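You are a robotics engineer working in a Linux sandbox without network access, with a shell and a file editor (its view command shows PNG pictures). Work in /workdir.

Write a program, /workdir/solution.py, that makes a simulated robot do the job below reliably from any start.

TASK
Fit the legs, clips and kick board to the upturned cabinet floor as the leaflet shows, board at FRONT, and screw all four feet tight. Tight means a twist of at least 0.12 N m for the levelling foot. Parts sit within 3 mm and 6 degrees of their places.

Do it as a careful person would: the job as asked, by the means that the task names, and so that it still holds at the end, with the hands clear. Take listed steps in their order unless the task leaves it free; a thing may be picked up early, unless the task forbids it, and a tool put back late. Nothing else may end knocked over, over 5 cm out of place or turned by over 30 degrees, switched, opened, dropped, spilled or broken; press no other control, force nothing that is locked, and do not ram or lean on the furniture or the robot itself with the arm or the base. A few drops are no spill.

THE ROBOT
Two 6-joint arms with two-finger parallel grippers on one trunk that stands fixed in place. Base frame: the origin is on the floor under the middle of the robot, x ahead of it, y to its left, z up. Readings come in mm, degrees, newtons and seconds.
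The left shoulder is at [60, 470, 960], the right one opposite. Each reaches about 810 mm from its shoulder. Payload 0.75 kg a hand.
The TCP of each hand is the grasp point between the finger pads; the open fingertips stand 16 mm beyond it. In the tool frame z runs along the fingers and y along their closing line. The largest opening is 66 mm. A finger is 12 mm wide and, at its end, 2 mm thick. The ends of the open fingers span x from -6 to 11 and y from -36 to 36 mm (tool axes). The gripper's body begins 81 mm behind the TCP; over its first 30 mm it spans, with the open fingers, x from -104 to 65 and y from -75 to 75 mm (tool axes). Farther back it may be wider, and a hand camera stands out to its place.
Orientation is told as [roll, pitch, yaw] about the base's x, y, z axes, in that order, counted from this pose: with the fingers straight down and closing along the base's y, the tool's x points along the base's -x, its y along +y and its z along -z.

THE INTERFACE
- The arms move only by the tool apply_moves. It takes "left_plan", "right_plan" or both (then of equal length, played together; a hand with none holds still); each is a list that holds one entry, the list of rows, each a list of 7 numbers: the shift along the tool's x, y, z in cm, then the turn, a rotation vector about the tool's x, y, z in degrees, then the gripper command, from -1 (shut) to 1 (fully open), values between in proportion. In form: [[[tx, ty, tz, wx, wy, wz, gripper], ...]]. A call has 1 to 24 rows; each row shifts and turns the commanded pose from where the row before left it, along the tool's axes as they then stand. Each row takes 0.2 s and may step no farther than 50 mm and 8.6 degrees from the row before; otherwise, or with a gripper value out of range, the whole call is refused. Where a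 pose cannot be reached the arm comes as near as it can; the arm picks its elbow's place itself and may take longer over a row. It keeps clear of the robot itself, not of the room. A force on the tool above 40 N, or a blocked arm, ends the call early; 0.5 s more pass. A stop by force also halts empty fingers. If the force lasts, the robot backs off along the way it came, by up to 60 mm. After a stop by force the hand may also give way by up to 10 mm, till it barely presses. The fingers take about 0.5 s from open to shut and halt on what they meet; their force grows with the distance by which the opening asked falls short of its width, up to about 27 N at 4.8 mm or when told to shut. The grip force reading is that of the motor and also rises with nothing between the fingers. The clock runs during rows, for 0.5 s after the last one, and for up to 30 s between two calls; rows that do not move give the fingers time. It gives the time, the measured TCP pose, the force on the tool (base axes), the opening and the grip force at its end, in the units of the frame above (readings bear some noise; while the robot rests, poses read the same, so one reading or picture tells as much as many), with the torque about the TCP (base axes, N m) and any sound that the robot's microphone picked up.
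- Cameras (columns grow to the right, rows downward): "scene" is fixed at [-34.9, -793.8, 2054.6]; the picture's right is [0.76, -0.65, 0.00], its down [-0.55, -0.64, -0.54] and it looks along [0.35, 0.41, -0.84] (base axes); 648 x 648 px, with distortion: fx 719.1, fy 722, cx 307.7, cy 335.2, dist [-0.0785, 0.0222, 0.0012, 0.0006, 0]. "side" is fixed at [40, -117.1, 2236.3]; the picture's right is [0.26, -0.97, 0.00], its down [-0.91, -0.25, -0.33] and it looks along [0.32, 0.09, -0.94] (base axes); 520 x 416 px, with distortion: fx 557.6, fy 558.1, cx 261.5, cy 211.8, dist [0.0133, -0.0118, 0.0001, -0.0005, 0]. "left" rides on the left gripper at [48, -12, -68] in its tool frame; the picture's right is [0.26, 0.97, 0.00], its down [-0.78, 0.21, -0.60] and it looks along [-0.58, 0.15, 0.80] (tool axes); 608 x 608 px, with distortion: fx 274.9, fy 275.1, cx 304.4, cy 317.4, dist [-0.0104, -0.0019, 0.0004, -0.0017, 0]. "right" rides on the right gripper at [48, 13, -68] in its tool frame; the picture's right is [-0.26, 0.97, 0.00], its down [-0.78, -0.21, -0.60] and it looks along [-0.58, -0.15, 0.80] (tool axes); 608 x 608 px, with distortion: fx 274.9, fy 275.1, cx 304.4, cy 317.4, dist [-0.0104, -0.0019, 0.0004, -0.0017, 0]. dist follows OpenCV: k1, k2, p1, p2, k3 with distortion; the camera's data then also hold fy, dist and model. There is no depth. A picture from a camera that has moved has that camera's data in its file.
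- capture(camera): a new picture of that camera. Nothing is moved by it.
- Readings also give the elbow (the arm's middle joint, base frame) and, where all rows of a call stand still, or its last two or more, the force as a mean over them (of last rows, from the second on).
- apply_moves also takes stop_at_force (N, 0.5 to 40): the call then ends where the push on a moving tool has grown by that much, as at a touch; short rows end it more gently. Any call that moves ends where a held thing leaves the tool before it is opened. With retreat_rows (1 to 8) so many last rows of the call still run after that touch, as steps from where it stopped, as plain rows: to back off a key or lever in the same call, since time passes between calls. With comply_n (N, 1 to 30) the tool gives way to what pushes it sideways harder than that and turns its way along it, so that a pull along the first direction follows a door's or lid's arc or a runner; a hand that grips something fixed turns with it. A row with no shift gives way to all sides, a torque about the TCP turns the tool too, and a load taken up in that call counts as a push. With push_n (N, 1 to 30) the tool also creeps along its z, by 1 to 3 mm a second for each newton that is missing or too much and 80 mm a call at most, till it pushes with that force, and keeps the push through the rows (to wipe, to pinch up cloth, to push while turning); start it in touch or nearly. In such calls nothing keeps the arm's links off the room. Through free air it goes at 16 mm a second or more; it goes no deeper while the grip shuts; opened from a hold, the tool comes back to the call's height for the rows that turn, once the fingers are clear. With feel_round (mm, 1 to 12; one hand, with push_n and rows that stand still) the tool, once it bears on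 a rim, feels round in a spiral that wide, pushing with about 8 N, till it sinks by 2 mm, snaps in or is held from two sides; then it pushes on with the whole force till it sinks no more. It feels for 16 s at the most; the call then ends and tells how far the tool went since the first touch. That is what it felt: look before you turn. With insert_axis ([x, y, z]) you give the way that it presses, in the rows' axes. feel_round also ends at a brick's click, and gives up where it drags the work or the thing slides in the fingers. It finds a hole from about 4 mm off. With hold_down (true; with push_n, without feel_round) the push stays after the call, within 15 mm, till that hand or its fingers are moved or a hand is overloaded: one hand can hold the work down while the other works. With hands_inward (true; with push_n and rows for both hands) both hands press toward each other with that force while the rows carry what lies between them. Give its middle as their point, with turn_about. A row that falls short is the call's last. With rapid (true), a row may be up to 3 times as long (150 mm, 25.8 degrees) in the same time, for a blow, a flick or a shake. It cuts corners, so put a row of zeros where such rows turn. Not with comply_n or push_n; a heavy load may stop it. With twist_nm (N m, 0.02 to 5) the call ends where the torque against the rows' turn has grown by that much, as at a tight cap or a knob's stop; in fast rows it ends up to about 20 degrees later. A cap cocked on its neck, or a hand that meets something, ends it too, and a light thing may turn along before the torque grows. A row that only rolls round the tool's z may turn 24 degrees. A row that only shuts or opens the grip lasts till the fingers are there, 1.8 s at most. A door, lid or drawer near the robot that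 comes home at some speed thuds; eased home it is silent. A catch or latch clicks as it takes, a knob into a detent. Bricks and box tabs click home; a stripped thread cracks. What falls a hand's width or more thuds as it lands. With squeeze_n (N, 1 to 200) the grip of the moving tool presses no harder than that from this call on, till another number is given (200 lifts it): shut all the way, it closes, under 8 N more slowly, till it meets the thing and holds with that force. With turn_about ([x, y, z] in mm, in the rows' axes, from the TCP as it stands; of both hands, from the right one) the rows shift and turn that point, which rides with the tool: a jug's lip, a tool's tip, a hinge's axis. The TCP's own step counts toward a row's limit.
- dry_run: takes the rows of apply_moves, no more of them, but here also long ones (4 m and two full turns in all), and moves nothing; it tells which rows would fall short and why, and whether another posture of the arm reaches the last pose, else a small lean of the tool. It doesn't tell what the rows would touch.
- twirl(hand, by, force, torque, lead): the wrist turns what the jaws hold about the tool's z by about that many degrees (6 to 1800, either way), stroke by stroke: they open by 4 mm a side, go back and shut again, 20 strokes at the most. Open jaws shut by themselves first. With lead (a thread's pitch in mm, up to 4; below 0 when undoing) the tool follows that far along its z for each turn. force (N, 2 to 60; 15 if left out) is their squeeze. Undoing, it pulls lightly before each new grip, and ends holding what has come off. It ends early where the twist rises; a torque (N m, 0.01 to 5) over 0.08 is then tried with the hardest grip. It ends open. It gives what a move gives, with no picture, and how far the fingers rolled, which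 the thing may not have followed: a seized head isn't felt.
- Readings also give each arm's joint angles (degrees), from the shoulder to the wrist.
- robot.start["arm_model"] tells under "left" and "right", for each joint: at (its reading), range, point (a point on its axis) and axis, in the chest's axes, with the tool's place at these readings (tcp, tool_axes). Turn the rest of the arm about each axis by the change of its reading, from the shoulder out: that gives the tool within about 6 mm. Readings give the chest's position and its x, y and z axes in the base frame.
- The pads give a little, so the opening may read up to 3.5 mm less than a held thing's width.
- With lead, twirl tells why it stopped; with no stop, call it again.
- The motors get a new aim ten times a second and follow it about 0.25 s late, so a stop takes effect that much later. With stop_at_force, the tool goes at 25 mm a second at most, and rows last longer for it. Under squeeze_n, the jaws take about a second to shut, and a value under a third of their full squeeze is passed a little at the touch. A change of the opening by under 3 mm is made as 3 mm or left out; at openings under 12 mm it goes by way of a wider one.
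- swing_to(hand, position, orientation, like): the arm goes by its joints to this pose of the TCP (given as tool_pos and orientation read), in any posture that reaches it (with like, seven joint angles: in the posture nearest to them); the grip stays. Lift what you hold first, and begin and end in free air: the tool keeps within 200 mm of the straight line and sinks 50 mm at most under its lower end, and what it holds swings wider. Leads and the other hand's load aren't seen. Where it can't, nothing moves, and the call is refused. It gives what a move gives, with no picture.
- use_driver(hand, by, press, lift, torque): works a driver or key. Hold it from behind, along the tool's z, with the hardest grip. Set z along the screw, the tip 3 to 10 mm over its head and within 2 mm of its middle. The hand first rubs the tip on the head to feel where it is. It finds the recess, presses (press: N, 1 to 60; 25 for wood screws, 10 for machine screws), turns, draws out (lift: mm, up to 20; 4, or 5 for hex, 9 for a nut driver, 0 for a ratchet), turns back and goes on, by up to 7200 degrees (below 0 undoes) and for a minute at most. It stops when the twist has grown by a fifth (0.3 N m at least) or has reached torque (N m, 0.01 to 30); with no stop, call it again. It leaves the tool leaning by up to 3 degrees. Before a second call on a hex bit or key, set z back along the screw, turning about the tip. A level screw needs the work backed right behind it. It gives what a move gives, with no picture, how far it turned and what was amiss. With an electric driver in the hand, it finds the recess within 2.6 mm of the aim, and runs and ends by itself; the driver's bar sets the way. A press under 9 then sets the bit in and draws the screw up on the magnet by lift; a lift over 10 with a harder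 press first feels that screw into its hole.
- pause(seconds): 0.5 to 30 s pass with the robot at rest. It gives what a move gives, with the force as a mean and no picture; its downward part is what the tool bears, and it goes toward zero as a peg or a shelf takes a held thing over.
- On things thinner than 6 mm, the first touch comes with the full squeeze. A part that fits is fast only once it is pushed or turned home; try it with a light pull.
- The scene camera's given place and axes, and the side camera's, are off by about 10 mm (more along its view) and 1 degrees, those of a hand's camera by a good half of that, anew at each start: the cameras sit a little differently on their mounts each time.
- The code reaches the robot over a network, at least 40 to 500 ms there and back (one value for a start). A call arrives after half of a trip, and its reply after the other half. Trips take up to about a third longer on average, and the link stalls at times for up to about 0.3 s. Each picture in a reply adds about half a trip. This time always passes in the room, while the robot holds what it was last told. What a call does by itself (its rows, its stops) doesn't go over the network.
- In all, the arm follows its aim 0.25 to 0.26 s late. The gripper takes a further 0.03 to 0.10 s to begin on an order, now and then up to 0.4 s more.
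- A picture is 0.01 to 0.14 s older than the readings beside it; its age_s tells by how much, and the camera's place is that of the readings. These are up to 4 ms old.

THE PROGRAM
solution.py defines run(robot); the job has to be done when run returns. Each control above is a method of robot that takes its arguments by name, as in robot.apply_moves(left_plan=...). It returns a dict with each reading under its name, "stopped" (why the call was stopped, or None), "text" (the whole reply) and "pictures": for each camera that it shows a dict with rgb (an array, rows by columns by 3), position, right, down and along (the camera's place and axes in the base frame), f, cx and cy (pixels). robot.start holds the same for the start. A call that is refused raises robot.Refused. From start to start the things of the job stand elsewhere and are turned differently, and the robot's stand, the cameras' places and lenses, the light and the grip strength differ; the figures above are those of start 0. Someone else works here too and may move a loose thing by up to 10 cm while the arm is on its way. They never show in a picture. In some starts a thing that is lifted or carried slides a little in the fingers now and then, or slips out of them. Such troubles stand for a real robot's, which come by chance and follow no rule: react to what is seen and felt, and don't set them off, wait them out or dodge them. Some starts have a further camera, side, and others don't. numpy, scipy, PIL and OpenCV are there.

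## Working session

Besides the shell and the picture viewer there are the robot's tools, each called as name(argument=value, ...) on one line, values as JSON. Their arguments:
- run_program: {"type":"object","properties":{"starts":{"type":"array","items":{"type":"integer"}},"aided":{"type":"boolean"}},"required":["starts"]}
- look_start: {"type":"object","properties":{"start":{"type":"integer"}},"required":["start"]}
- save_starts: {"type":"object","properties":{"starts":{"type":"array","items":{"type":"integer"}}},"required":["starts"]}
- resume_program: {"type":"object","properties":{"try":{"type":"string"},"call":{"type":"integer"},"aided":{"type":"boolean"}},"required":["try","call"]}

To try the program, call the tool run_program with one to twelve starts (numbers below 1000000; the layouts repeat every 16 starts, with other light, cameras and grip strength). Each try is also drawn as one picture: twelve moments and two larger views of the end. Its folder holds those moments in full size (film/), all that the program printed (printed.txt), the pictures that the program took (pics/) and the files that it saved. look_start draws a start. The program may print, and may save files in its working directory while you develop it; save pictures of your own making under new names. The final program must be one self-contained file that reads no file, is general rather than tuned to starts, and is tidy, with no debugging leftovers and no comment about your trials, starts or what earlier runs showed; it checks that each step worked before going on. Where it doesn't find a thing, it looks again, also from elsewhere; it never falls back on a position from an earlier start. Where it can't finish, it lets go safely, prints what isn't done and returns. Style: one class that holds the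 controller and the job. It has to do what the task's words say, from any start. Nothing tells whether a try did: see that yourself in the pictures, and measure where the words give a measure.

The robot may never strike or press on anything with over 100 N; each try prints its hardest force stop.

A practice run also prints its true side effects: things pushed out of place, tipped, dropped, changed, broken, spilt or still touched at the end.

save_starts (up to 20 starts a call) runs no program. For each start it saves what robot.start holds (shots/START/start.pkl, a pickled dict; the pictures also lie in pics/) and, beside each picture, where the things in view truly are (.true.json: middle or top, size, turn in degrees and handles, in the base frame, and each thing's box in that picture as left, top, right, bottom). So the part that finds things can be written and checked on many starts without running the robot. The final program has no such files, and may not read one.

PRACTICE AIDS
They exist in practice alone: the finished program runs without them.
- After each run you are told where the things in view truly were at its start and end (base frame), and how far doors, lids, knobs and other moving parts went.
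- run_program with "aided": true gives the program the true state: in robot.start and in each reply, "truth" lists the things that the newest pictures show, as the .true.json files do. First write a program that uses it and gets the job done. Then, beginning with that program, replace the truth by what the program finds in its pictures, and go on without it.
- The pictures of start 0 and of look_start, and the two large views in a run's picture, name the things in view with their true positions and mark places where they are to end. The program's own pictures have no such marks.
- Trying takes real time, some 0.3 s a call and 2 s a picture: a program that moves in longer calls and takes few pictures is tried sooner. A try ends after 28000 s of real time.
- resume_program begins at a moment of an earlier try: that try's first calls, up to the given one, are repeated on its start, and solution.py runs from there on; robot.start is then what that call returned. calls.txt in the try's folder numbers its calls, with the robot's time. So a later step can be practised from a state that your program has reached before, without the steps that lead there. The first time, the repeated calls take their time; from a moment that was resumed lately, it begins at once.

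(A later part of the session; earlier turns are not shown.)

```bash
cd /workdir; ls; ls src dev runs | head -80; cat build.sh
```

```text
__pycache__
an1.py
an2.py
ba2.pkl
build.sh
dev
geo.pkl
mont.py
pics
runs
shots
solution.py
src
start0
summ.py
v
dev:
base.py
draw.py
e1.py
e2.py
e3.py
err1.py
fing.py
geo1.py
geo2.py
geo3.py
geo4.py
kin.py
off.py
rec.py
t1.py
t2.py
t3.py
t4.py
t5.py
vis0.py
x1.py

runs:
002_start0
003_start0
004_start0
005_start0
006_start0
006_start10
006_start12
006_start4
007_start1
007_start11
007_start13
007_start14
007_start15
007_start2
007_start3
007_start5
007_start6
007_start7
007_start8
007_start9

src:
10_geometry.py
20_shapes.py
30_pictures.py
40_state.py
50_motion.py
60_seeing.py
#!/bin/bash
# build.sh            -> the final program;   build.sh dev/a.py dev/b.py -> with development files appended
cd /workdir; cat src/*.py "$@" > solution.py; python3 -m py_compile solution.py && wc -l solution.py
```

```bash
cd /workdir; cat src/10_geometry.py src/20_shapes.py
```

```text
"""Fits legs, clips, kick board and levelling feet to an upturned cabinet floor.

The hand cameras match outlines of the parts to their pictures. One Kalman filter holds the
poses of all parts together with the errors of both arms, so every move is aimed by what was
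last seen. Lengths are in mm and angles in degrees; a pose is a 4 x 4 matrix.
"""
from types import SimpleNamespace as Record

import cv2
import numpy as np
from scipy.spatial.transform import Rotation


# ---------------------------------------------------------------- poses

def pose(position=(0, 0, 0), axes=None):
    T = np.eye(4)
    T[:3, 3] = position
    if axes is not None:
        T[:3, :3] = axes
    return T


def inv(T):
    return pose(-T[:3, :3].T @ T[:3, 3], T[:3, :3].T)


def apply(T, points):
    return np.asarray(points, float) @ T[:3, :3].T + T[:3, 3]


def twist(v):
    """The pose for a shift and a rotation vector."""
    return pose(v[:3], Rotation.from_rotvec(v[3:], degrees=True).as_matrix())


def untwist(T):
    return np.r_[T[:3, 3], Rotation.from_matrix(T[:3, :3]).as_rotvec(degrees=True)]


def adjoint(T):
    """Carries a small twist from the frame with pose T over to the frame that T is given in."""
    R = T[:3, :3]
    return np.block([[R, np.radians(np.cross(T[:3, 3], R.T).T)], [0 * R, R]])


def unit(v):
    return v / (np.linalg.norm(v, axis=-1, keepdims=True) + 1e-12)


def rot_y(angle):
    c, s = np.cos(np.radians(angle)), np.sin(np.radians(angle))
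    return np.array([[c, 0, s], [0, 1, 0], [-s, 0, c]])


def rot_z(angle):
    c, s = np.cos(np.radians(angle)), np.sin(np.radians(angle))
    return np.array([[c, -s, 0], [s, c, 0], [0, 0, 1]])


def upright(position, yaw=0.0):
    return pose(position, rot_z(yaw))


def raised(T, height):
    return pose((0, 0, height)) @ T


def yaw_of(T):
    return np.degrees(np.arctan2(T[1, 0] - T[0, 1], T[0, 0] + T[1, 1]))


def lean_of(T):
    return np.degrees(np.arccos(np.clip(T[2, 2], -1, 1)))


def wrapped(angle, period=360.0):
    return (angle + period / 2) % period - period / 2


def between(A, B, share):
    step = untwist(inv(A) @ B)
    return A @ twist(step * share)


FINGERS_DOWN = np.diag([-1.0, 1.0, -1.0])


def hand_pose(position, heading, tilt):
    """Fingers that point down, tilted forward toward the heading, and close on a level line."""
    return pose(position, rot_z(heading) @ rot_y(-tilt) @ FINGERS_DOWN)


# ---------------------------------------------------------------- arm kinematics
# Joints: base, shoulder, elbow, forearm roll, wrist pitch, wrist roll.

UPPER_ARM, ELBOW_OFFSET, FOREARM, HAND = 305.85, 11.227, 300.0, 199.7
REACH = 592.0
JOINT_LOW = np.array([-120, -60, 0, -150, 8, -168])
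JOINT_HIGH = np.array([120, 66, 165, 150, 120, 168])

# The joints are soft: degrees by which they sag and stick (in part for each metre of lever on
# which the hand's weight acts), N m that a degree of lead gives, and how fast the rest is learnt.
SAG = np.array([0, -2.7, -0.5, 0, -2.0, 0])
FRICTION = np.array([0.12, 0.7, 0.15, 0.15, 0.15, 0.15])
FRICTION_BY_LOAD = np.array([0, 1.2, 0, 0, 0, 0])
STIFFNESS = np.array([2.7, 2.7, 2.7, 1.0, 1.0, 1.0])
LEARNING = np.array([0.2, 0.4, 0.1, 0.05, 0.1, 0.05])


def links(shoulder, q):
    """The tool's pose, and a point and the axis of each joint."""
    upper = rot_z(q[0]) @ rot_y(q[1])
    fore = upper @ rot_y(q[2])
    rolled = fore @ rot_z(q[3])
    tool = rolled @ rot_y(q[4]) @ rot_z(q[5])
    elbow = shoulder + UPPER_ARM * (upper @ rot_y(ELBOW_OFFSET))[:, 2]
    wrist = elbow + FOREARM * fore[:, 2]
    points = np.array([shoulder, shoulder, elbow, wrist, wrist, wrist])
    axes = np.array([(0, 0, 1), upper[:, 1], upper[:, 1], fore[:, 2], rolled[:, 1], tool[:, 2]])
    return pose(wrist + HAND * tool[:, 2], tool), points, axes


def forward(shoulder, q):
    return links(shoulder, q)[0]


def stretch(shoulder, T):
    return np.linalg.norm(T[:3, 3] - HAND * T[:3, 2] - shoulder)


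def inverse(shoulder, T, limit=605.0):
    """Joint angles for a tool pose; beyond the limit the wrist is drawn toward the shoulder."""
    wrist = T[:3, 3] - HAND * T[:3, 2] - shoulder
    span = min(np.linalg.norm(wrist), limit)
    bend = np.arccos((span ** 2 - UPPER_ARM ** 2 - FOREARM ** 2) / (2 * UPPER_ARM * FOREARM))
    lean = (np.arctan2(np.hypot(wrist[0], wrist[1]), wrist[2])
            - np.arctan2(FOREARM * np.sin(bend), UPPER_ARM + FOREARM * np.cos(bend)))
    q = np.degrees([np.arctan2(wrist[1], wrist[0]), lean, bend]) + (0, -ELBOW_OFFSET, ELBOW_OFFSET)
    M = (rot_z(q[0]) @ rot_y(q[1] + q[2])).T @ T[:3, :3]
    return np.r_[q, np.degrees([np.arctan2(M[1, 2], M[0, 2]), np.arccos(np.clip(M[2, 2], -1, 1)),
                                np.arctan2(M[2, 1], -M[2, 0])])]


def levers(shoulder, q, behind=0.0):
    """Torque on each joint (N m) of 1 N that pulls down at a point behind the TCP."""
    T, points, axes = links(shoulder, q)
    at = T[:3, 3] - behind * T[:3, 2]
    return (np.cross(at - points, (0, 0, -1)) * axes).sum(1) / 1000


# ---------------------------------------------------------------- shapes of the parts

# Each material has a colour for its sides and one for its top, which catches more light.
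COLOURS = dict(black=((35, 35, 37), (45, 45, 47)), rim=((35, 35, 37), (85, 85, 87)),
               panel=((90, 70, 42), (175, 140, 95)), table=((130, 155, 130), (130, 155, 130)),
               oak=((100, 62, 28), (175, 125, 85)), grey=((60, 62, 62), (125, 125, 130)),
               red=((90, 30, 25), (185, 70, 65)), steel=((70, 68, 62), (210, 210, 215)),
               blue=((50, 90, 170), (50, 90, 170)), other=((140, 140, 130), (140, 140, 130)))
MATERIALS = list(COLOURS)
FACES = np.log(np.reshape(list(COLOURS.values()), (-1, 3)))


def contrast(a, b):
    """Weights of red, green and blue that answer to a step from face a to face b."""
    step = FACES[b] - FACES[a]
    light, hue = step.mean(), step - step.mean()
    weights = np.zeros(3)
    if abs(light) > 0.55:
        weights += np.sign(light) / 5
    if np.linalg.norm(hue) > 0.12 and a // 2 != b // 2:
        weights += unit(hue) * (1.0 if weights.any() else 1.5)
    return weights


CONTRAST = np.array([[contrast(a, b) for b in range(len(FACES))] for a in range(len(FACES))])


def box(material, x0, x1, y0, y1, z0, z1):
    return Record(form='box', material=MATERIALS.index(material), lit=z1,
                  low=np.array([x0, y0, z0], float), high=np.array([x1, y1, z1], float))


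def cylinder(material, x, y, radius, z0, z1, bore=0.0, shaded=False):
    return Record(form='cylinder', material=MATERIALS.index(material), lit=z1 + shaded,
                  centre=np.array([x, y], float), radius=radius, z0=z0, z1=z1, bore=bore)


def decal(material, corners, z):
    return Record(form='decal', material=MATERIALS.index(material),
                  corners=np.array(corners, float), z=z, lit=z)


# The panel's x points away from FRONT and its y to the left; z counts from the table.
TABLE_Z = 750.0
PANEL_TOP, SOCKET_FLOOR, SOCKET_TOP, CLIP_SEAT = 18.0, 22.0, 38.0, 42.0
SOCKETS = {('front', 'left'): (-58.0, 105.0), ('front', 'right'): (-58.0, -105.0),
           ('rear', 'left'): (88.0, 105.0), ('rear', 'right'): (88.0, -105.0)}
LEG_HEIGHT, FOOT_HEIGHT, BOARD_HEIGHT, REST_HEIGHT = 86.0, 36.0, 92.0, 8.0
EYE, PIN = 36.0, 10.0

SHAPES = {
    'table': [box('table', -2000, 2000, -2000, 2000, -40, 0)],
    'panel': [box('panel', -130, 130, -145, 145, 0, PANEL_TOP),
              decal('blue', [(-100, 0), (-78.3, -19.7), (-78.3, 19.7)], PANEL_TOP + 0.1)]
    + [solid for x, y in SOCKETS.values() for solid in (
        cylinder('black', x, y, 30.8, PANEL_TOP, 21.6),
        box('rim', x - 18, x + 18, y - 18, y + 18, 21.6, SOCKET_TOP))],
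    'leg': [box('black', -11.8, 11.8, -11.8, 11.8, 0, 16), cylinder('black', 0, 0, 21.9, 16, 20),
            cylinder('black', 0, 0, 15.85, 20, 59.7), cylinder('black', 0, 0, 12.75, 59.7, 85.6)],
    'clip': [cylinder('red', 0, 0, 20.2, 0, 14, 16.8), cylinder('red', -EYE, 0, 7.6, 0, 14, 3.8),
             box('red', -29.5, -18, -6, 6, 0, 14)],
    'foot': [cylinder('grey', 0, 0, 18.7, 0, 28), cylinder('grey', 0, 0, 25.85, 28, 34.5, shaded=True),
             cylinder('grey', 0, 0, 24.1, 34.5, FOOT_HEIGHT)],
    'board': [box('oak', -15.5, 0, -145, 145, 0, BOARD_HEIGHT)]
    + [solid for y in (-105, 105) for solid in (
        box('steel', 0, 1.5, y - 11.3, y + 11.3, 45.6, 64.2),
        box('steel', 0, 13.7, y - 8, y + 8, 38.7, 46.4),
        cylinder('steel', PIN, y, 2.7, 28.3, 38.7))],
    'rest': [box('panel', -39.5, 24.5, -75, 75, 0, REST_HEIGHT)]
    + [box('panel', x, x + 8.3, y - 13, y + 13, REST_HEIGHT, 25.4)
       for x in (-25.2, 1.9) for y in (-58, 58)],
}


def hit(solid, origin, rays):
    """How far along each ray it meets the solid."""
    with np.errstate(divide='ignore', invalid='ignore'):
        if solid.form == 'decal':
            t = (solid.z - origin[2]) / rays[:, 2]
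            p = origin[:2] + t[:, None] * rays[:, :2]
            inside = t > 0
            for a, b in zip(solid.corners, np.roll(solid.corners, -1, 0)):
                inside &= (b[0] - a[0]) * (p[:, 1] - a[1]) > (b[1] - a[1]) * (p[:, 0] - a[0])
            return np.where(inside, t, np.inf)
        if solid.form == 'box':
            a, b = (solid.low - origin) / rays, (solid.high - origin) / rays
            enter, leave = np.minimum(a, b).max(1), np.maximum(a, b).min(1)
        else:
            offset = origin[:2] - solid.centre
            square, middle = (rays[:, :2] ** 2).sum(1), -rays[:, :2] @ offset

            def crossings(radius):
                half = np.sqrt(middle ** 2 - square * (offset @ offset - radius ** 2))
                return (middle - half) / square, (middle + half) / square

            a, b = (solid.z0 - origin[2]) / rays[:, 2], (solid.z1 - origin[2]) / rays[:, 2]
            near, far = crossings(solid.radius)
            enter, leave = np.maximum(near, np.minimum(a, b)), np.minimum(far, np.maximum(a, b))
            if solid.bore:
                near, far = crossings(solid.bore)
                enter = np.where((near < enter) & (enter < far), far, enter)
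        return np.where((enter < leave) & (enter > 0), enter, np.inf)


def edges(solid, eye):
    """Points along the solid's edges and outline as seen from the eye, with their directions."""
    lines, points, directions = [], [], []
    if solid.form == 'box':
        for k in range(3):
            for first in (solid.low, solid.high):
                for second in (solid.low, solid.high):
                    a = solid.low.copy()
                    a[(k + 1) % 3], a[(k + 2) % 3] = first[(k + 1) % 3], second[(k + 2) % 3]
                    lines.append((a, a + np.eye(3)[k] * (solid.high - solid.low)))
    elif solid.form == 'decal':
        corners = np.c_[solid.corners, np.full(len(solid.corners), solid.z)]
        lines = list(zip(corners, np.roll(corners, -1, 0)))
    else:
        for radius in filter(None, (solid.radius, solid.bore)):
            a = np.linspace(0, 2 * np.pi, int(10 + 2 * radius), endpoint=False)
            for z in (solid.z0, solid.z1):
                points.append(np.c_[solid.centre + radius * np.c_[np.cos(a), np.sin(a)], z + 0 * a])
                directions.append(np.c_[-np.sin(a), np.cos(a), 0 * a])
        to_eye = eye[:2] - solid.centre
        half = np.arccos(min(1.0, solid.radius / (np.linalg.norm(to_eye) + 1e-9)))
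        for a in np.arctan2(to_eye[1], to_eye[0]) + np.array([half, -half]):
            x, y = solid.centre + solid.radius * np.array([np.cos(a), np.sin(a)])
            lines.append((np.array([x, y, solid.z0]), np.array([x, y, solid.z1])))
    for a, b in lines:
        length = np.linalg.norm(b - a)
        n = int(np.clip(length / 2, 1, 24 + length / 12))
        points.append(a + (b - a) * ((np.arange(n) + 0.5) / n)[:, None])
        directions.append(np.tile((b - a) / length, (n, 1)))
    return np.vstack(points), np.vstack(directions)


def distance(solid, points):
    """Signed distance of points from a box or a cylinder."""
    if solid.form == 'box':
        out = np.maximum(solid.low - points, points - solid.high)
    else:
        out = np.c_[np.linalg.norm(points[:, :2] - solid.centre, axis=1) - solid.radius,
                    np.maximum(solid.z0 - points[:, 2], points[:, 2] - solid.z1)]
    return np.linalg.norm(np.maximum(out, 0), axis=1) + np.minimum(out.max(1), 0)


HULLS = {kind: np.vstack([edges(s, np.array([999.0, 0, 0]))[0][::5] for s in shape])
         for kind, shape in SHAPES.items()}

# A finger seen from its tip: the corners there, and how its far inner edge and its near outer
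# edge run back toward the palm (for the finger at +y, less half the opening).
TIP_FAR, TIP_NEAR = np.array([-0.5, 0, 16]), np.array([9.2, 2.1, 16])
EDGE_FAR, EDGE_NEAR = np.array([-0.359, 0.098, -1]), np.array([0.203, 0.426, -1])
FULL_OPENING = 66.0


def finger_edges(opening):
    """Points on the outline of both fingers, their directions and the way into the finger."""
    runs = ((TIP_FAR, EDGE_FAR, 45, 30, (3, 1, -2)), (TIP_NEAR, EDGE_NEAR, 28, 30, (-3, 0, -1)),
            (TIP_FAR, np.array([1.0, 0, 0]), 8.2, 8, (0, 0.3, -3)))
    rows = [np.array([start + (0, opening / 2, 0) + t * way, unit(way), inward]) * (1, side, 1)
            for side in (1, -1) for start, way, length, n, inward in runs
            for t in np.linspace(1.5, length, n)]
    return np.transpose(rows, (1, 0, 2))


def finger_points(opening):
    back = np.array([0, 6, 12, 20, 30, 42, 55, 70, 85])
    far, near = np.maximum(-0.5 - 0.36 * back, -24), np.minimum(9.2 + 0.2 * back, 24)
    inner, outer = opening / 2 + 0 * back, opening / 2 + np.minimum(2.5 + 0.5 * back, 40)
    return np.vstack([np.c_[x, side * y, 16 - back] for side in (1, -1)
                      for x in (far, (far + near) / 2, near) for y in (inner, outer)])


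def body_points(camera):
    """Points on the gripper's body, on the camera that stands out from it and on the wrist."""
    def block(xs, ys, zs):
        return np.array(np.meshgrid(xs, ys, zs), float).reshape(3, -1).T
    return np.vstack([block((-32, 0, 32), np.linspace(-75, 75, 11), (-81, -96, -111)),
                      block((-104, -80, -56), (-25, 0, 25), (-81, -105, -130)),
                      block((-40, 0, 40), (-40, -14, 14, 40), (-135, -160, -185, -210, -235)),
                      apply(camera, block((-12, 0, 12), (-12, 0, 12), (0, -12, -24)))])
```

```bash
cd /workdir; cat src/30_pictures.py src/40_state.py
```

```text
# ---------------------------------------------------------------- pictures

def read_picture(picture):
    u, _, vt = np.linalg.svd(np.array([picture['right'], picture['down'], picture['along']]).T)
    rgb = np.asarray(picture['rgb'], np.float32)
    return Record(image=cv2.GaussianBlur(rgb, (0, 0), 0.7), slopes={},
                  focal=np.array([picture['f'], picture.get('fy', picture['f'])]),
                  centre=np.array([picture['cx'], picture['cy']]),
                  dist=np.array(picture.get('dist', np.zeros(5)), float),
                  told=pose(picture['position'], u @ vt), hidden=np.zeros(rgb.shape[:2], np.uint8))


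def project(view, points):
    """Pixels of points that are given in the camera's frame."""
    depth = np.maximum(points[..., 2], 1e-3)
    x, y = np.clip(points[..., 0] / depth, -3, 3), np.clip(points[..., 1] / depth, -3, 3)
    k1, k2, p1, p2, k3 = view.dist
    r = np.minimum(x * x + y * y, 3)
    gain = 1 + r * (k1 + r * (k2 + r * k3))
    return np.stack([x * gain + 2 * p1 * x * y + p2 * (r + 2 * x * x),
                     y * gain + 2 * p2 * x * y + p1 * (r + 2 * y * y)], -1) * view.focal + view.centre


def rays_of(view, pixels):
    rays = np.concatenate([(pixels - view.centre) / view.focal, np.ones_like(pixels[..., :1])], -1)
    for _ in range(3):
        rays[..., :2] += (pixels - project(view, rays)) / view.focal
    return rays


def sample(image, pixels):
    flat = pixels.reshape(-1, 2).astype(np.float32)
    grid = np.resize(flat, (len(flat) // 1024 + 1, 1024, 2))
    out = cv2.remap(image, grid, None, cv2.INTER_LINEAR, borderMode=cv2.BORDER_REPLICATE)
    return out.reshape(-1, *image.shape[2:])[:len(flat)].reshape(pixels.shape[:-1] + image.shape[2:])


def in_sight(view, pixels, margin=3):
    rows, columns = view.hidden.shape
    u, v = np.round(pixels[..., 0]).astype(int), np.round(pixels[..., 1]).astype(int)
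    return ((u >= margin) & (u < columns - margin) & (v >= margin) & (v < rows - margin)
            & (view.hidden[np.clip(v, 0, rows - 1), np.clip(u, 0, columns - 1)] == 0))


def hide_fingers(view, mount, opening):
    for side in (1, -1):
        far, near, far_back, near_back = project(view, apply(inv(mount), (np.array(
            [TIP_FAR, TIP_NEAR, TIP_FAR + 30 * EDGE_FAR, TIP_NEAR + 30 * EDGE_NEAR + (1.5, 1, 0)])
            + (0, opening / 2, 0)) * (1, side, 1)))
        wedge = [far, near, near + 2000 * unit(near_back - near), far + 2000 * unit(far_back - far)]
        cv2.fillPoly(view.hidden, [np.round(wedge).astype(np.int32)], 1)
    view.hidden = cv2.dilate(view.hidden, np.ones((9, 9), np.uint8))


def cast(scene, rays):
    """Depth, face and index of what each ray meets; a scene lists (kind, pose in the camera)."""
    depth = np.full(len(rays), np.inf)
    face, index = np.full(len(rays), 2 * MATERIALS.index('other')), np.full(len(rays), -1)
    for i, (kind, T) in enumerate(scene):
        origin, turned = inv(T)[:3, 3], rays @ T[:3, :3]
        for solid in SHAPES[kind]:
            t = hit(solid, origin, turned)
            nearer = t < depth
            on_top = origin[2] + t[nearer] * turned[nearer, 2] > solid.lit - 1e-4
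            depth[nearer], face[nearer], index[nearer] = t[nearer], 2 * solid.material + on_top, i
    return depth, face, index


def normals_of(view, T, points, directions):
    pixels = project(view, apply(T, points))
    along = unit(project(view, apply(T, points + 0.1 * directions)) - pixels)
    return pixels, np.c_[-along[:, 1], along[:, 0]]


def contour(view, scene, i):
    """The visible edges of the scene's i-th thing at which the colour changes."""
    kind, T = scene[i]
    parts = [edges(solid, inv(T)[:3, 3]) for solid in SHAPES[kind]]
    points, directions = (np.vstack(column) for column in zip(*parts))
    own = np.concatenate([np.full(len(p), s.material) for (p, _), s in zip(parts, SHAPES[kind])])
    pixels, normals = normals_of(view, T, points, directions)
    depth = apply(T, points)[:, 2]
    keep = (depth > 15) & in_sight(view, pixels)
    points, pixels, normals, depth, own = (a[keep] for a in (points, pixels, normals, depth, own))
    beside = np.vstack([pixels + step * normals for step in (-0.05, 0.05, -2, 2)])
    reach, face, index = (a.reshape(4, -1) for a in cast(scene, rays_of(view, beside)))
    mine = (index[:2] == i) & (face[:2] // 2 == own) & (np.abs(reach[:2] - depth) < 3)
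    weights = CONTRAST[face[0], face[1]]
    keep = (mine.any(0) & (reach[:2].min(0) > depth - 3) & ~CONTRAST[face[:2], face[2:]].any((0, 2))
            & weights.any(1))
    return Record(points=points[keep], normals=normals[keep], weights=weights[keep])


def seek(view, pixels, normals, weights, reach):
    """Offset of the best fitting edge along each normal, and its strength (0 where none is)."""
    steps = np.arange(-reach - 2, reach + 2.01, 0.5)
    line = pixels[:, None] + steps[:, None] * normals[:, None]
    along = (normals[:, ::-1] * (1, -1))[:, None]
    colour = sum(sample(view.image, line + k * along) for k in (-1.2, 0, 1.2)) / 3
    level = np.log(colour + 10)
    expected = np.maximum(np.einsum('nsk,nk->ns', level[:, 6:] - level[:, :-6], weights), 0)
    sharpness = np.linalg.norm(colour[:, 4:-2] - colour[:, 2:-4], axis=2)
    score = np.sqrt(expected) * sharpness * in_sight(view, line[:, 3:-3], 1)
    steps = steps[3:-3]
    n = np.arange(len(pixels))
    k = 1 + np.argmax((score * np.exp(-0.5 * (steps / reach) ** 2))[:, 1:-1], 1)
    before, peak, after = (score[n, k + j] for j in (-1, 0, 1))
    shift = np.clip(0.5 * (before - after) / np.minimum(before - 2 * peak + after, -1e-6), -1, 1)
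    return steps[k] + 0.5 * shift, np.where(peak > 0.9 * np.maximum(before, after), expected[n, k], 0)


def edge_support(view, points, normals, weights, blur):
    """For each of many placings of a contour's points: how well the picture's edges match it."""
    if blur not in view.slopes:
        smooth = np.log(cv2.GaussianBlur(view.image, (0, 0), blur) + 10)
        view.slopes[blur] = [cv2.Sobel(smooth, cv2.CV_32F, *d) * (blur / 8) for d in ((1, 0), (0, 1))]
    pixels = project(view, points)
    gx, gy = ((sample(g, pixels) * weights).sum(-1) for g in view.slopes[blur])
    across = gx * normals[:, 0] + gy * normals[:, 1]
    match = across * np.abs(across) / (gx * gx + gy * gy + 0.035 ** 2)
    return (match * in_sight(view, pixels)).mean(-1)


def thinned(outline, count):
    pick = np.linspace(0, len(outline.points) - 1, min(count, len(outline.points))).astype(int)
    return outline.points[pick], outline.normals[pick], outline.weights[pick]


def align(view, T, outline, spread, blurs=(4, 4, 3, 3, 2, 2, 1.5, 1.5)):
    """Random search for the twist after pose T, of about that covariance, that fits the picture."""
    points, normals, weights = thinned(outline, 160)
    rng = np.random.default_rng(0)
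    mean = best = np.zeros(6)
    for blur in blurs:
        tries = np.vstack([best, rng.multivariate_normal(mean, spread, 400, check_valid='ignore')])
        turns = Rotation.from_rotvec(tries[:, 3:], degrees=True).as_matrix()
        moved = apply(T, points @ turns.transpose(0, 2, 1) + tries[:, None, :3])
        support = edge_support(view, moved, normals, weights, blur)
        elite = tries[np.argsort(-support)[:20]]
        best, mean, spread = elite[0], elite.mean(0), 0.2 * spread + 0.8 * np.cov(elite.T)
    return best, support.max()


def edge_rows(view, T, outline, reach):
    """Misses (pixels) of a contour at pose T, their weights, and their change with each point."""
    points = apply(T, outline.points)
    pixels = project(view, points)
    offset, strength = seek(view, pixels, outline.normals, outline.weights, reach)
    slope = np.stack([((project(view, points + 0.01 * e) - pixels) * outline.normals).sum(1) / 0.01
                      for e in np.eye(3)], 1)
    weight = np.minimum(strength / 0.15, 1) / (1 + (offset / (0.3 * reach)) ** 2)
    return Record(miss=-offset, weight=weight, points=points, slope=slope,
                  share=np.mean((strength > 0.05) & (np.abs(offset) < 1.2)))


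def twist_rows(rows, frame):
    """Change of the misses with a twist of a frame (its pose in the camera) that carries them."""
    slope = rows.slope @ frame[:3, :3]
    return np.c_[slope, np.radians(np.cross(apply(inv(frame), rows.points), slope))]


def calibrate_mount(views, shut, told_mount):
    """The hand camera's true pose on the tool, and how well it fits the fingers in the views.

    The first view differs from the one with shut fingers only where fingers are or were.
    """
    points, directions, inward = finger_edges(views[0].opening)
    pixels, normals = normals_of(views[0], inv(told_mount), points, directions)
    into = project(views[0], apply(inv(told_mount), points + 0.1 * inward)) - pixels
    normals *= -np.sign((into * normals).sum(1))[:, None]
    outline = Record(points=points, normals=normals, weights=np.full(points.shape, 1 / 3))
    ratio = np.log(views[0].image + 10) - np.log(shut.image + 10)
    changed = np.minimum(np.linalg.norm(ratio - np.median(ratio[:150], (0, 1)), axis=2), 0.4)
    shifts = np.mgrid[-15:15.1:0.8, -15:15.1:0.8, -28:28.1:1.6].reshape(3, -1).T
    pixels = project(views[0], apply(inv(told_mount), points[::3]) - shifts[:, None])
    score = sum(-np.sign(k) * sample(changed, pixels + k * normals[::3]).mean(1) for k in (-6, -2, 2, 6))
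    error = np.r_[shifts[np.argmax(score)], 0, 0, 0]
    prior = 1 / np.array([5, 5, 10, 0.3, 0.3, 0.3]) ** 2
    for reach in (5, 4, 3, 3, 2, 2):
        found = [edge_rows(view, inv(told_mount @ twist(error)), outline, reach) for view in views]
        J = -np.vstack([twist_rows(rows, np.eye(4)) for rows in found])
        weight = np.concatenate([rows.weight for rows in found]) / len(views)
        miss = np.concatenate([rows.miss for rows in found])
        error -= np.linalg.solve(J.T @ (J * weight[:, None]) + np.diag(prior),
                                 J.T @ (weight * miss) + prior * error)
    return told_mount @ twist(error), np.mean([rows.share for rows in found])


# ---------------------------------------------------------------- the controller and the job

class Stuck(Exception):
    """A step that cannot be done."""


# Spread of an arm's errors: shift of its base, offsets of its joints, their flex under gravity,
# a fixed twist of the tool, and a twist that changes from place to place.
LOCAL_SPREAD = np.array([1.0, 1.0, 1.0, 0.25, 0.25, 0.25])
ARM_SPREAD = np.r_[3, 3, 3, 1, 1.2, 1.5, 2, 2, 2, 0.7, 0.7, 1.5, 2, 2, 2, 1, 1, 1, LOCAL_SPREAD]
ON_TABLE = np.array([10, 10, 0.02, 0.02, 0.02, 10])

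# How far one picture is trusted: the weight of an edge point, the least error that it leaves in
# a thing's pose, the fewest points that count and the least share of them that must fit.
EDGE_WEIGHT = 1.0
SHAPE_SPREAD = np.array([0.15, 0.15, 0.25, 0.15, 0.15, 0.15])
FEW_POINTS, POOR_FIT = 20, 0.3


class Fitter:
    def __init__(self, robot):
        self.robot, self.reading = robot, robot.start
        self.covariance = np.zeros((0, 0))
        self.things = []
        self.arms = [self.new_arm(side) for side in ('left', 'right')]

    # ------------------------------------------------------------ what is known

    def new_slots(self, spread):
        start = len(self.covariance)
        self.covariance = np.pad(self.covariance, (0, len(spread)))
        self.covariance[start:, start:] = np.diag(np.square(spread))
        return slice(start, start + len(spread))

    def new_arm(self, side):
        start = self.robot.start
        shoulder = np.add(start['chest position'], start['arm_model'][side]['point'][1])
        mount = inv(self.read_pose(side)) @ read_picture(start['pictures'][side]).told
        return Record(kind='arm', side=side, shoulder=shoulder, slots=self.new_slots(ARM_SPREAD),
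                      errors=np.zeros(len(ARM_SPREAD)), q=inverse(shoulder, self.read_pose(side)),
                      told_mount=mount, mount=mount, command=None, opening=FULL_OPENING, held=None,
                      trim=np.zeros((2, 6)), outward=np.sign(shoulder[1]))

    def new_thing(self, kind, T):
        thing = Record(kind=kind, parent=None, local=T, slots=self.new_slots(ON_TABLE), fitted=False)
        self.things.append(thing)
        return thing

    def all_of(self, kind):
        return [thing for thing in self.things if thing.kind == kind]

    def read_pose(self, side):
        axes = Rotation.from_euler('xyz', self.reading[side + '_orientation'], degrees=True)
        return pose(self.reading[side + '_tool_pos'], axes.as_matrix() @ FINGERS_DOWN)

    def true_tool(self, arm, q, errors=None):
        e = arm.errors if errors is None else errors
        q = q + e[3:9]
        q[[1, 2, 4]] += e[9:12] * levers(arm.shoulder, q, 120)[[1, 2, 4]] / (0.5, 0.3, 0.08)
        return forward(arm.shoulder + e[:3], q) @ twist(e[12:18] + e[18:])

    def joints_for(self, arm, T):
        """The joint readings at which the tool truly has this pose."""
        q = inverse(arm.shoulder, T, REACH + 6)
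        for _ in range(3):
            q = inverse(arm.shoulder, T @ inv(self.true_tool(arm, q)) @ forward(arm.shoulder, q), REACH + 6)
        return q

    def pose_of(self, body):
        if body.kind == 'arm':
            return self.true_tool(body, body.q)
        return body.local if body.parent is None else self.pose_of(body.parent) @ body.local

    def errors_of(self, body):
        """The twist of a body in its own frame for each unit of the filter's state."""
        E = np.zeros((6, len(self.covariance)))
        if body.kind == 'arm':
            back = inv(self.pose_of(body))
            E[:, body.slots] = np.transpose([
                untwist(back @ self.true_tool(body, body.q, body.errors + step)) / 0.01
                for step in 0.01 * np.eye(len(body.errors))])
        else:
            E[:, body.slots] = np.eye(6)
            if body.parent is not None:
                E += adjoint(inv(body.local)) @ self.errors_of(body.parent)
        return E

    def errors_between(self, thing, other):
        """The same for a thing as it is seen from another body, or from the room."""
        if other is None:
            return self.errors_of(thing)
        return (self.errors_of(thing)
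                - adjoint(inv(self.pose_of(thing)) @ self.pose_of(other)) @ self.errors_of(other))

    def nudge(self, change):
        for arm in self.arms:
            arm.errors = arm.errors + change[arm.slots]
        for thing in self.things:
            thing.local = thing.local @ twist(change[thing.slots])

    def loosen(self, thing, spread, axes=None):
        """The thing may have moved by about this much, along its own axes or the given ones."""
        turn = np.eye(6) if axes is None else adjoint(inv(self.pose_of(thing)) @ axes)
        self.covariance[thing.slots, thing.slots] += turn @ np.diag(np.square(spread)) @ turn.T

    def reparent(self, thing, parent):
        change = np.eye(len(self.covariance))
        change[thing.slots] = self.errors_between(thing, parent)
        T = self.pose_of(thing)
        thing.parent, thing.local = parent, T if parent is None else inv(self.pose_of(parent)) @ T
        self.covariance = change @ self.covariance @ change.T

    def constrain(self, thing, misses, spread):
        """Takes in that these functions of the thing's pose on its parent are about zero."""
        now = np.array(misses(thing.local))
        H = np.zeros((len(now), len(self.covariance)))
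        H[:, thing.slots] = np.transpose([(misses(thing.local @ twist(step)) - now) / 0.01
                                          for step in 0.01 * np.eye(6)])
        P = self.covariance
        gain = P @ H.T @ np.linalg.inv(H @ P @ H.T + np.diag(np.square(spread)))
        self.covariance = P - gain @ H @ P
        self.nudge(-gain @ now)

    def moved_to(self, arm, read):
        """Takes in a new reading; the farther the arm went, the less of its local error stays."""
        step = untwist(inv(forward(arm.shoulder, arm.q)) @ read)
        kept = np.exp(-np.linalg.norm(step[:3]) / 150 - np.linalg.norm(step[3:]) / 30 - 0.01)
        local = slice(arm.slots.stop - 6, arm.slots.stop)
        arm.q = inverse(arm.shoulder, read)
        arm.errors[-6:] *= kept
        self.covariance[local] *= kept
        self.covariance[:, local] *= kept
        self.covariance[local, local] += (1 - kept ** 2) * np.diag(LOCAL_SPREAD ** 2)
```

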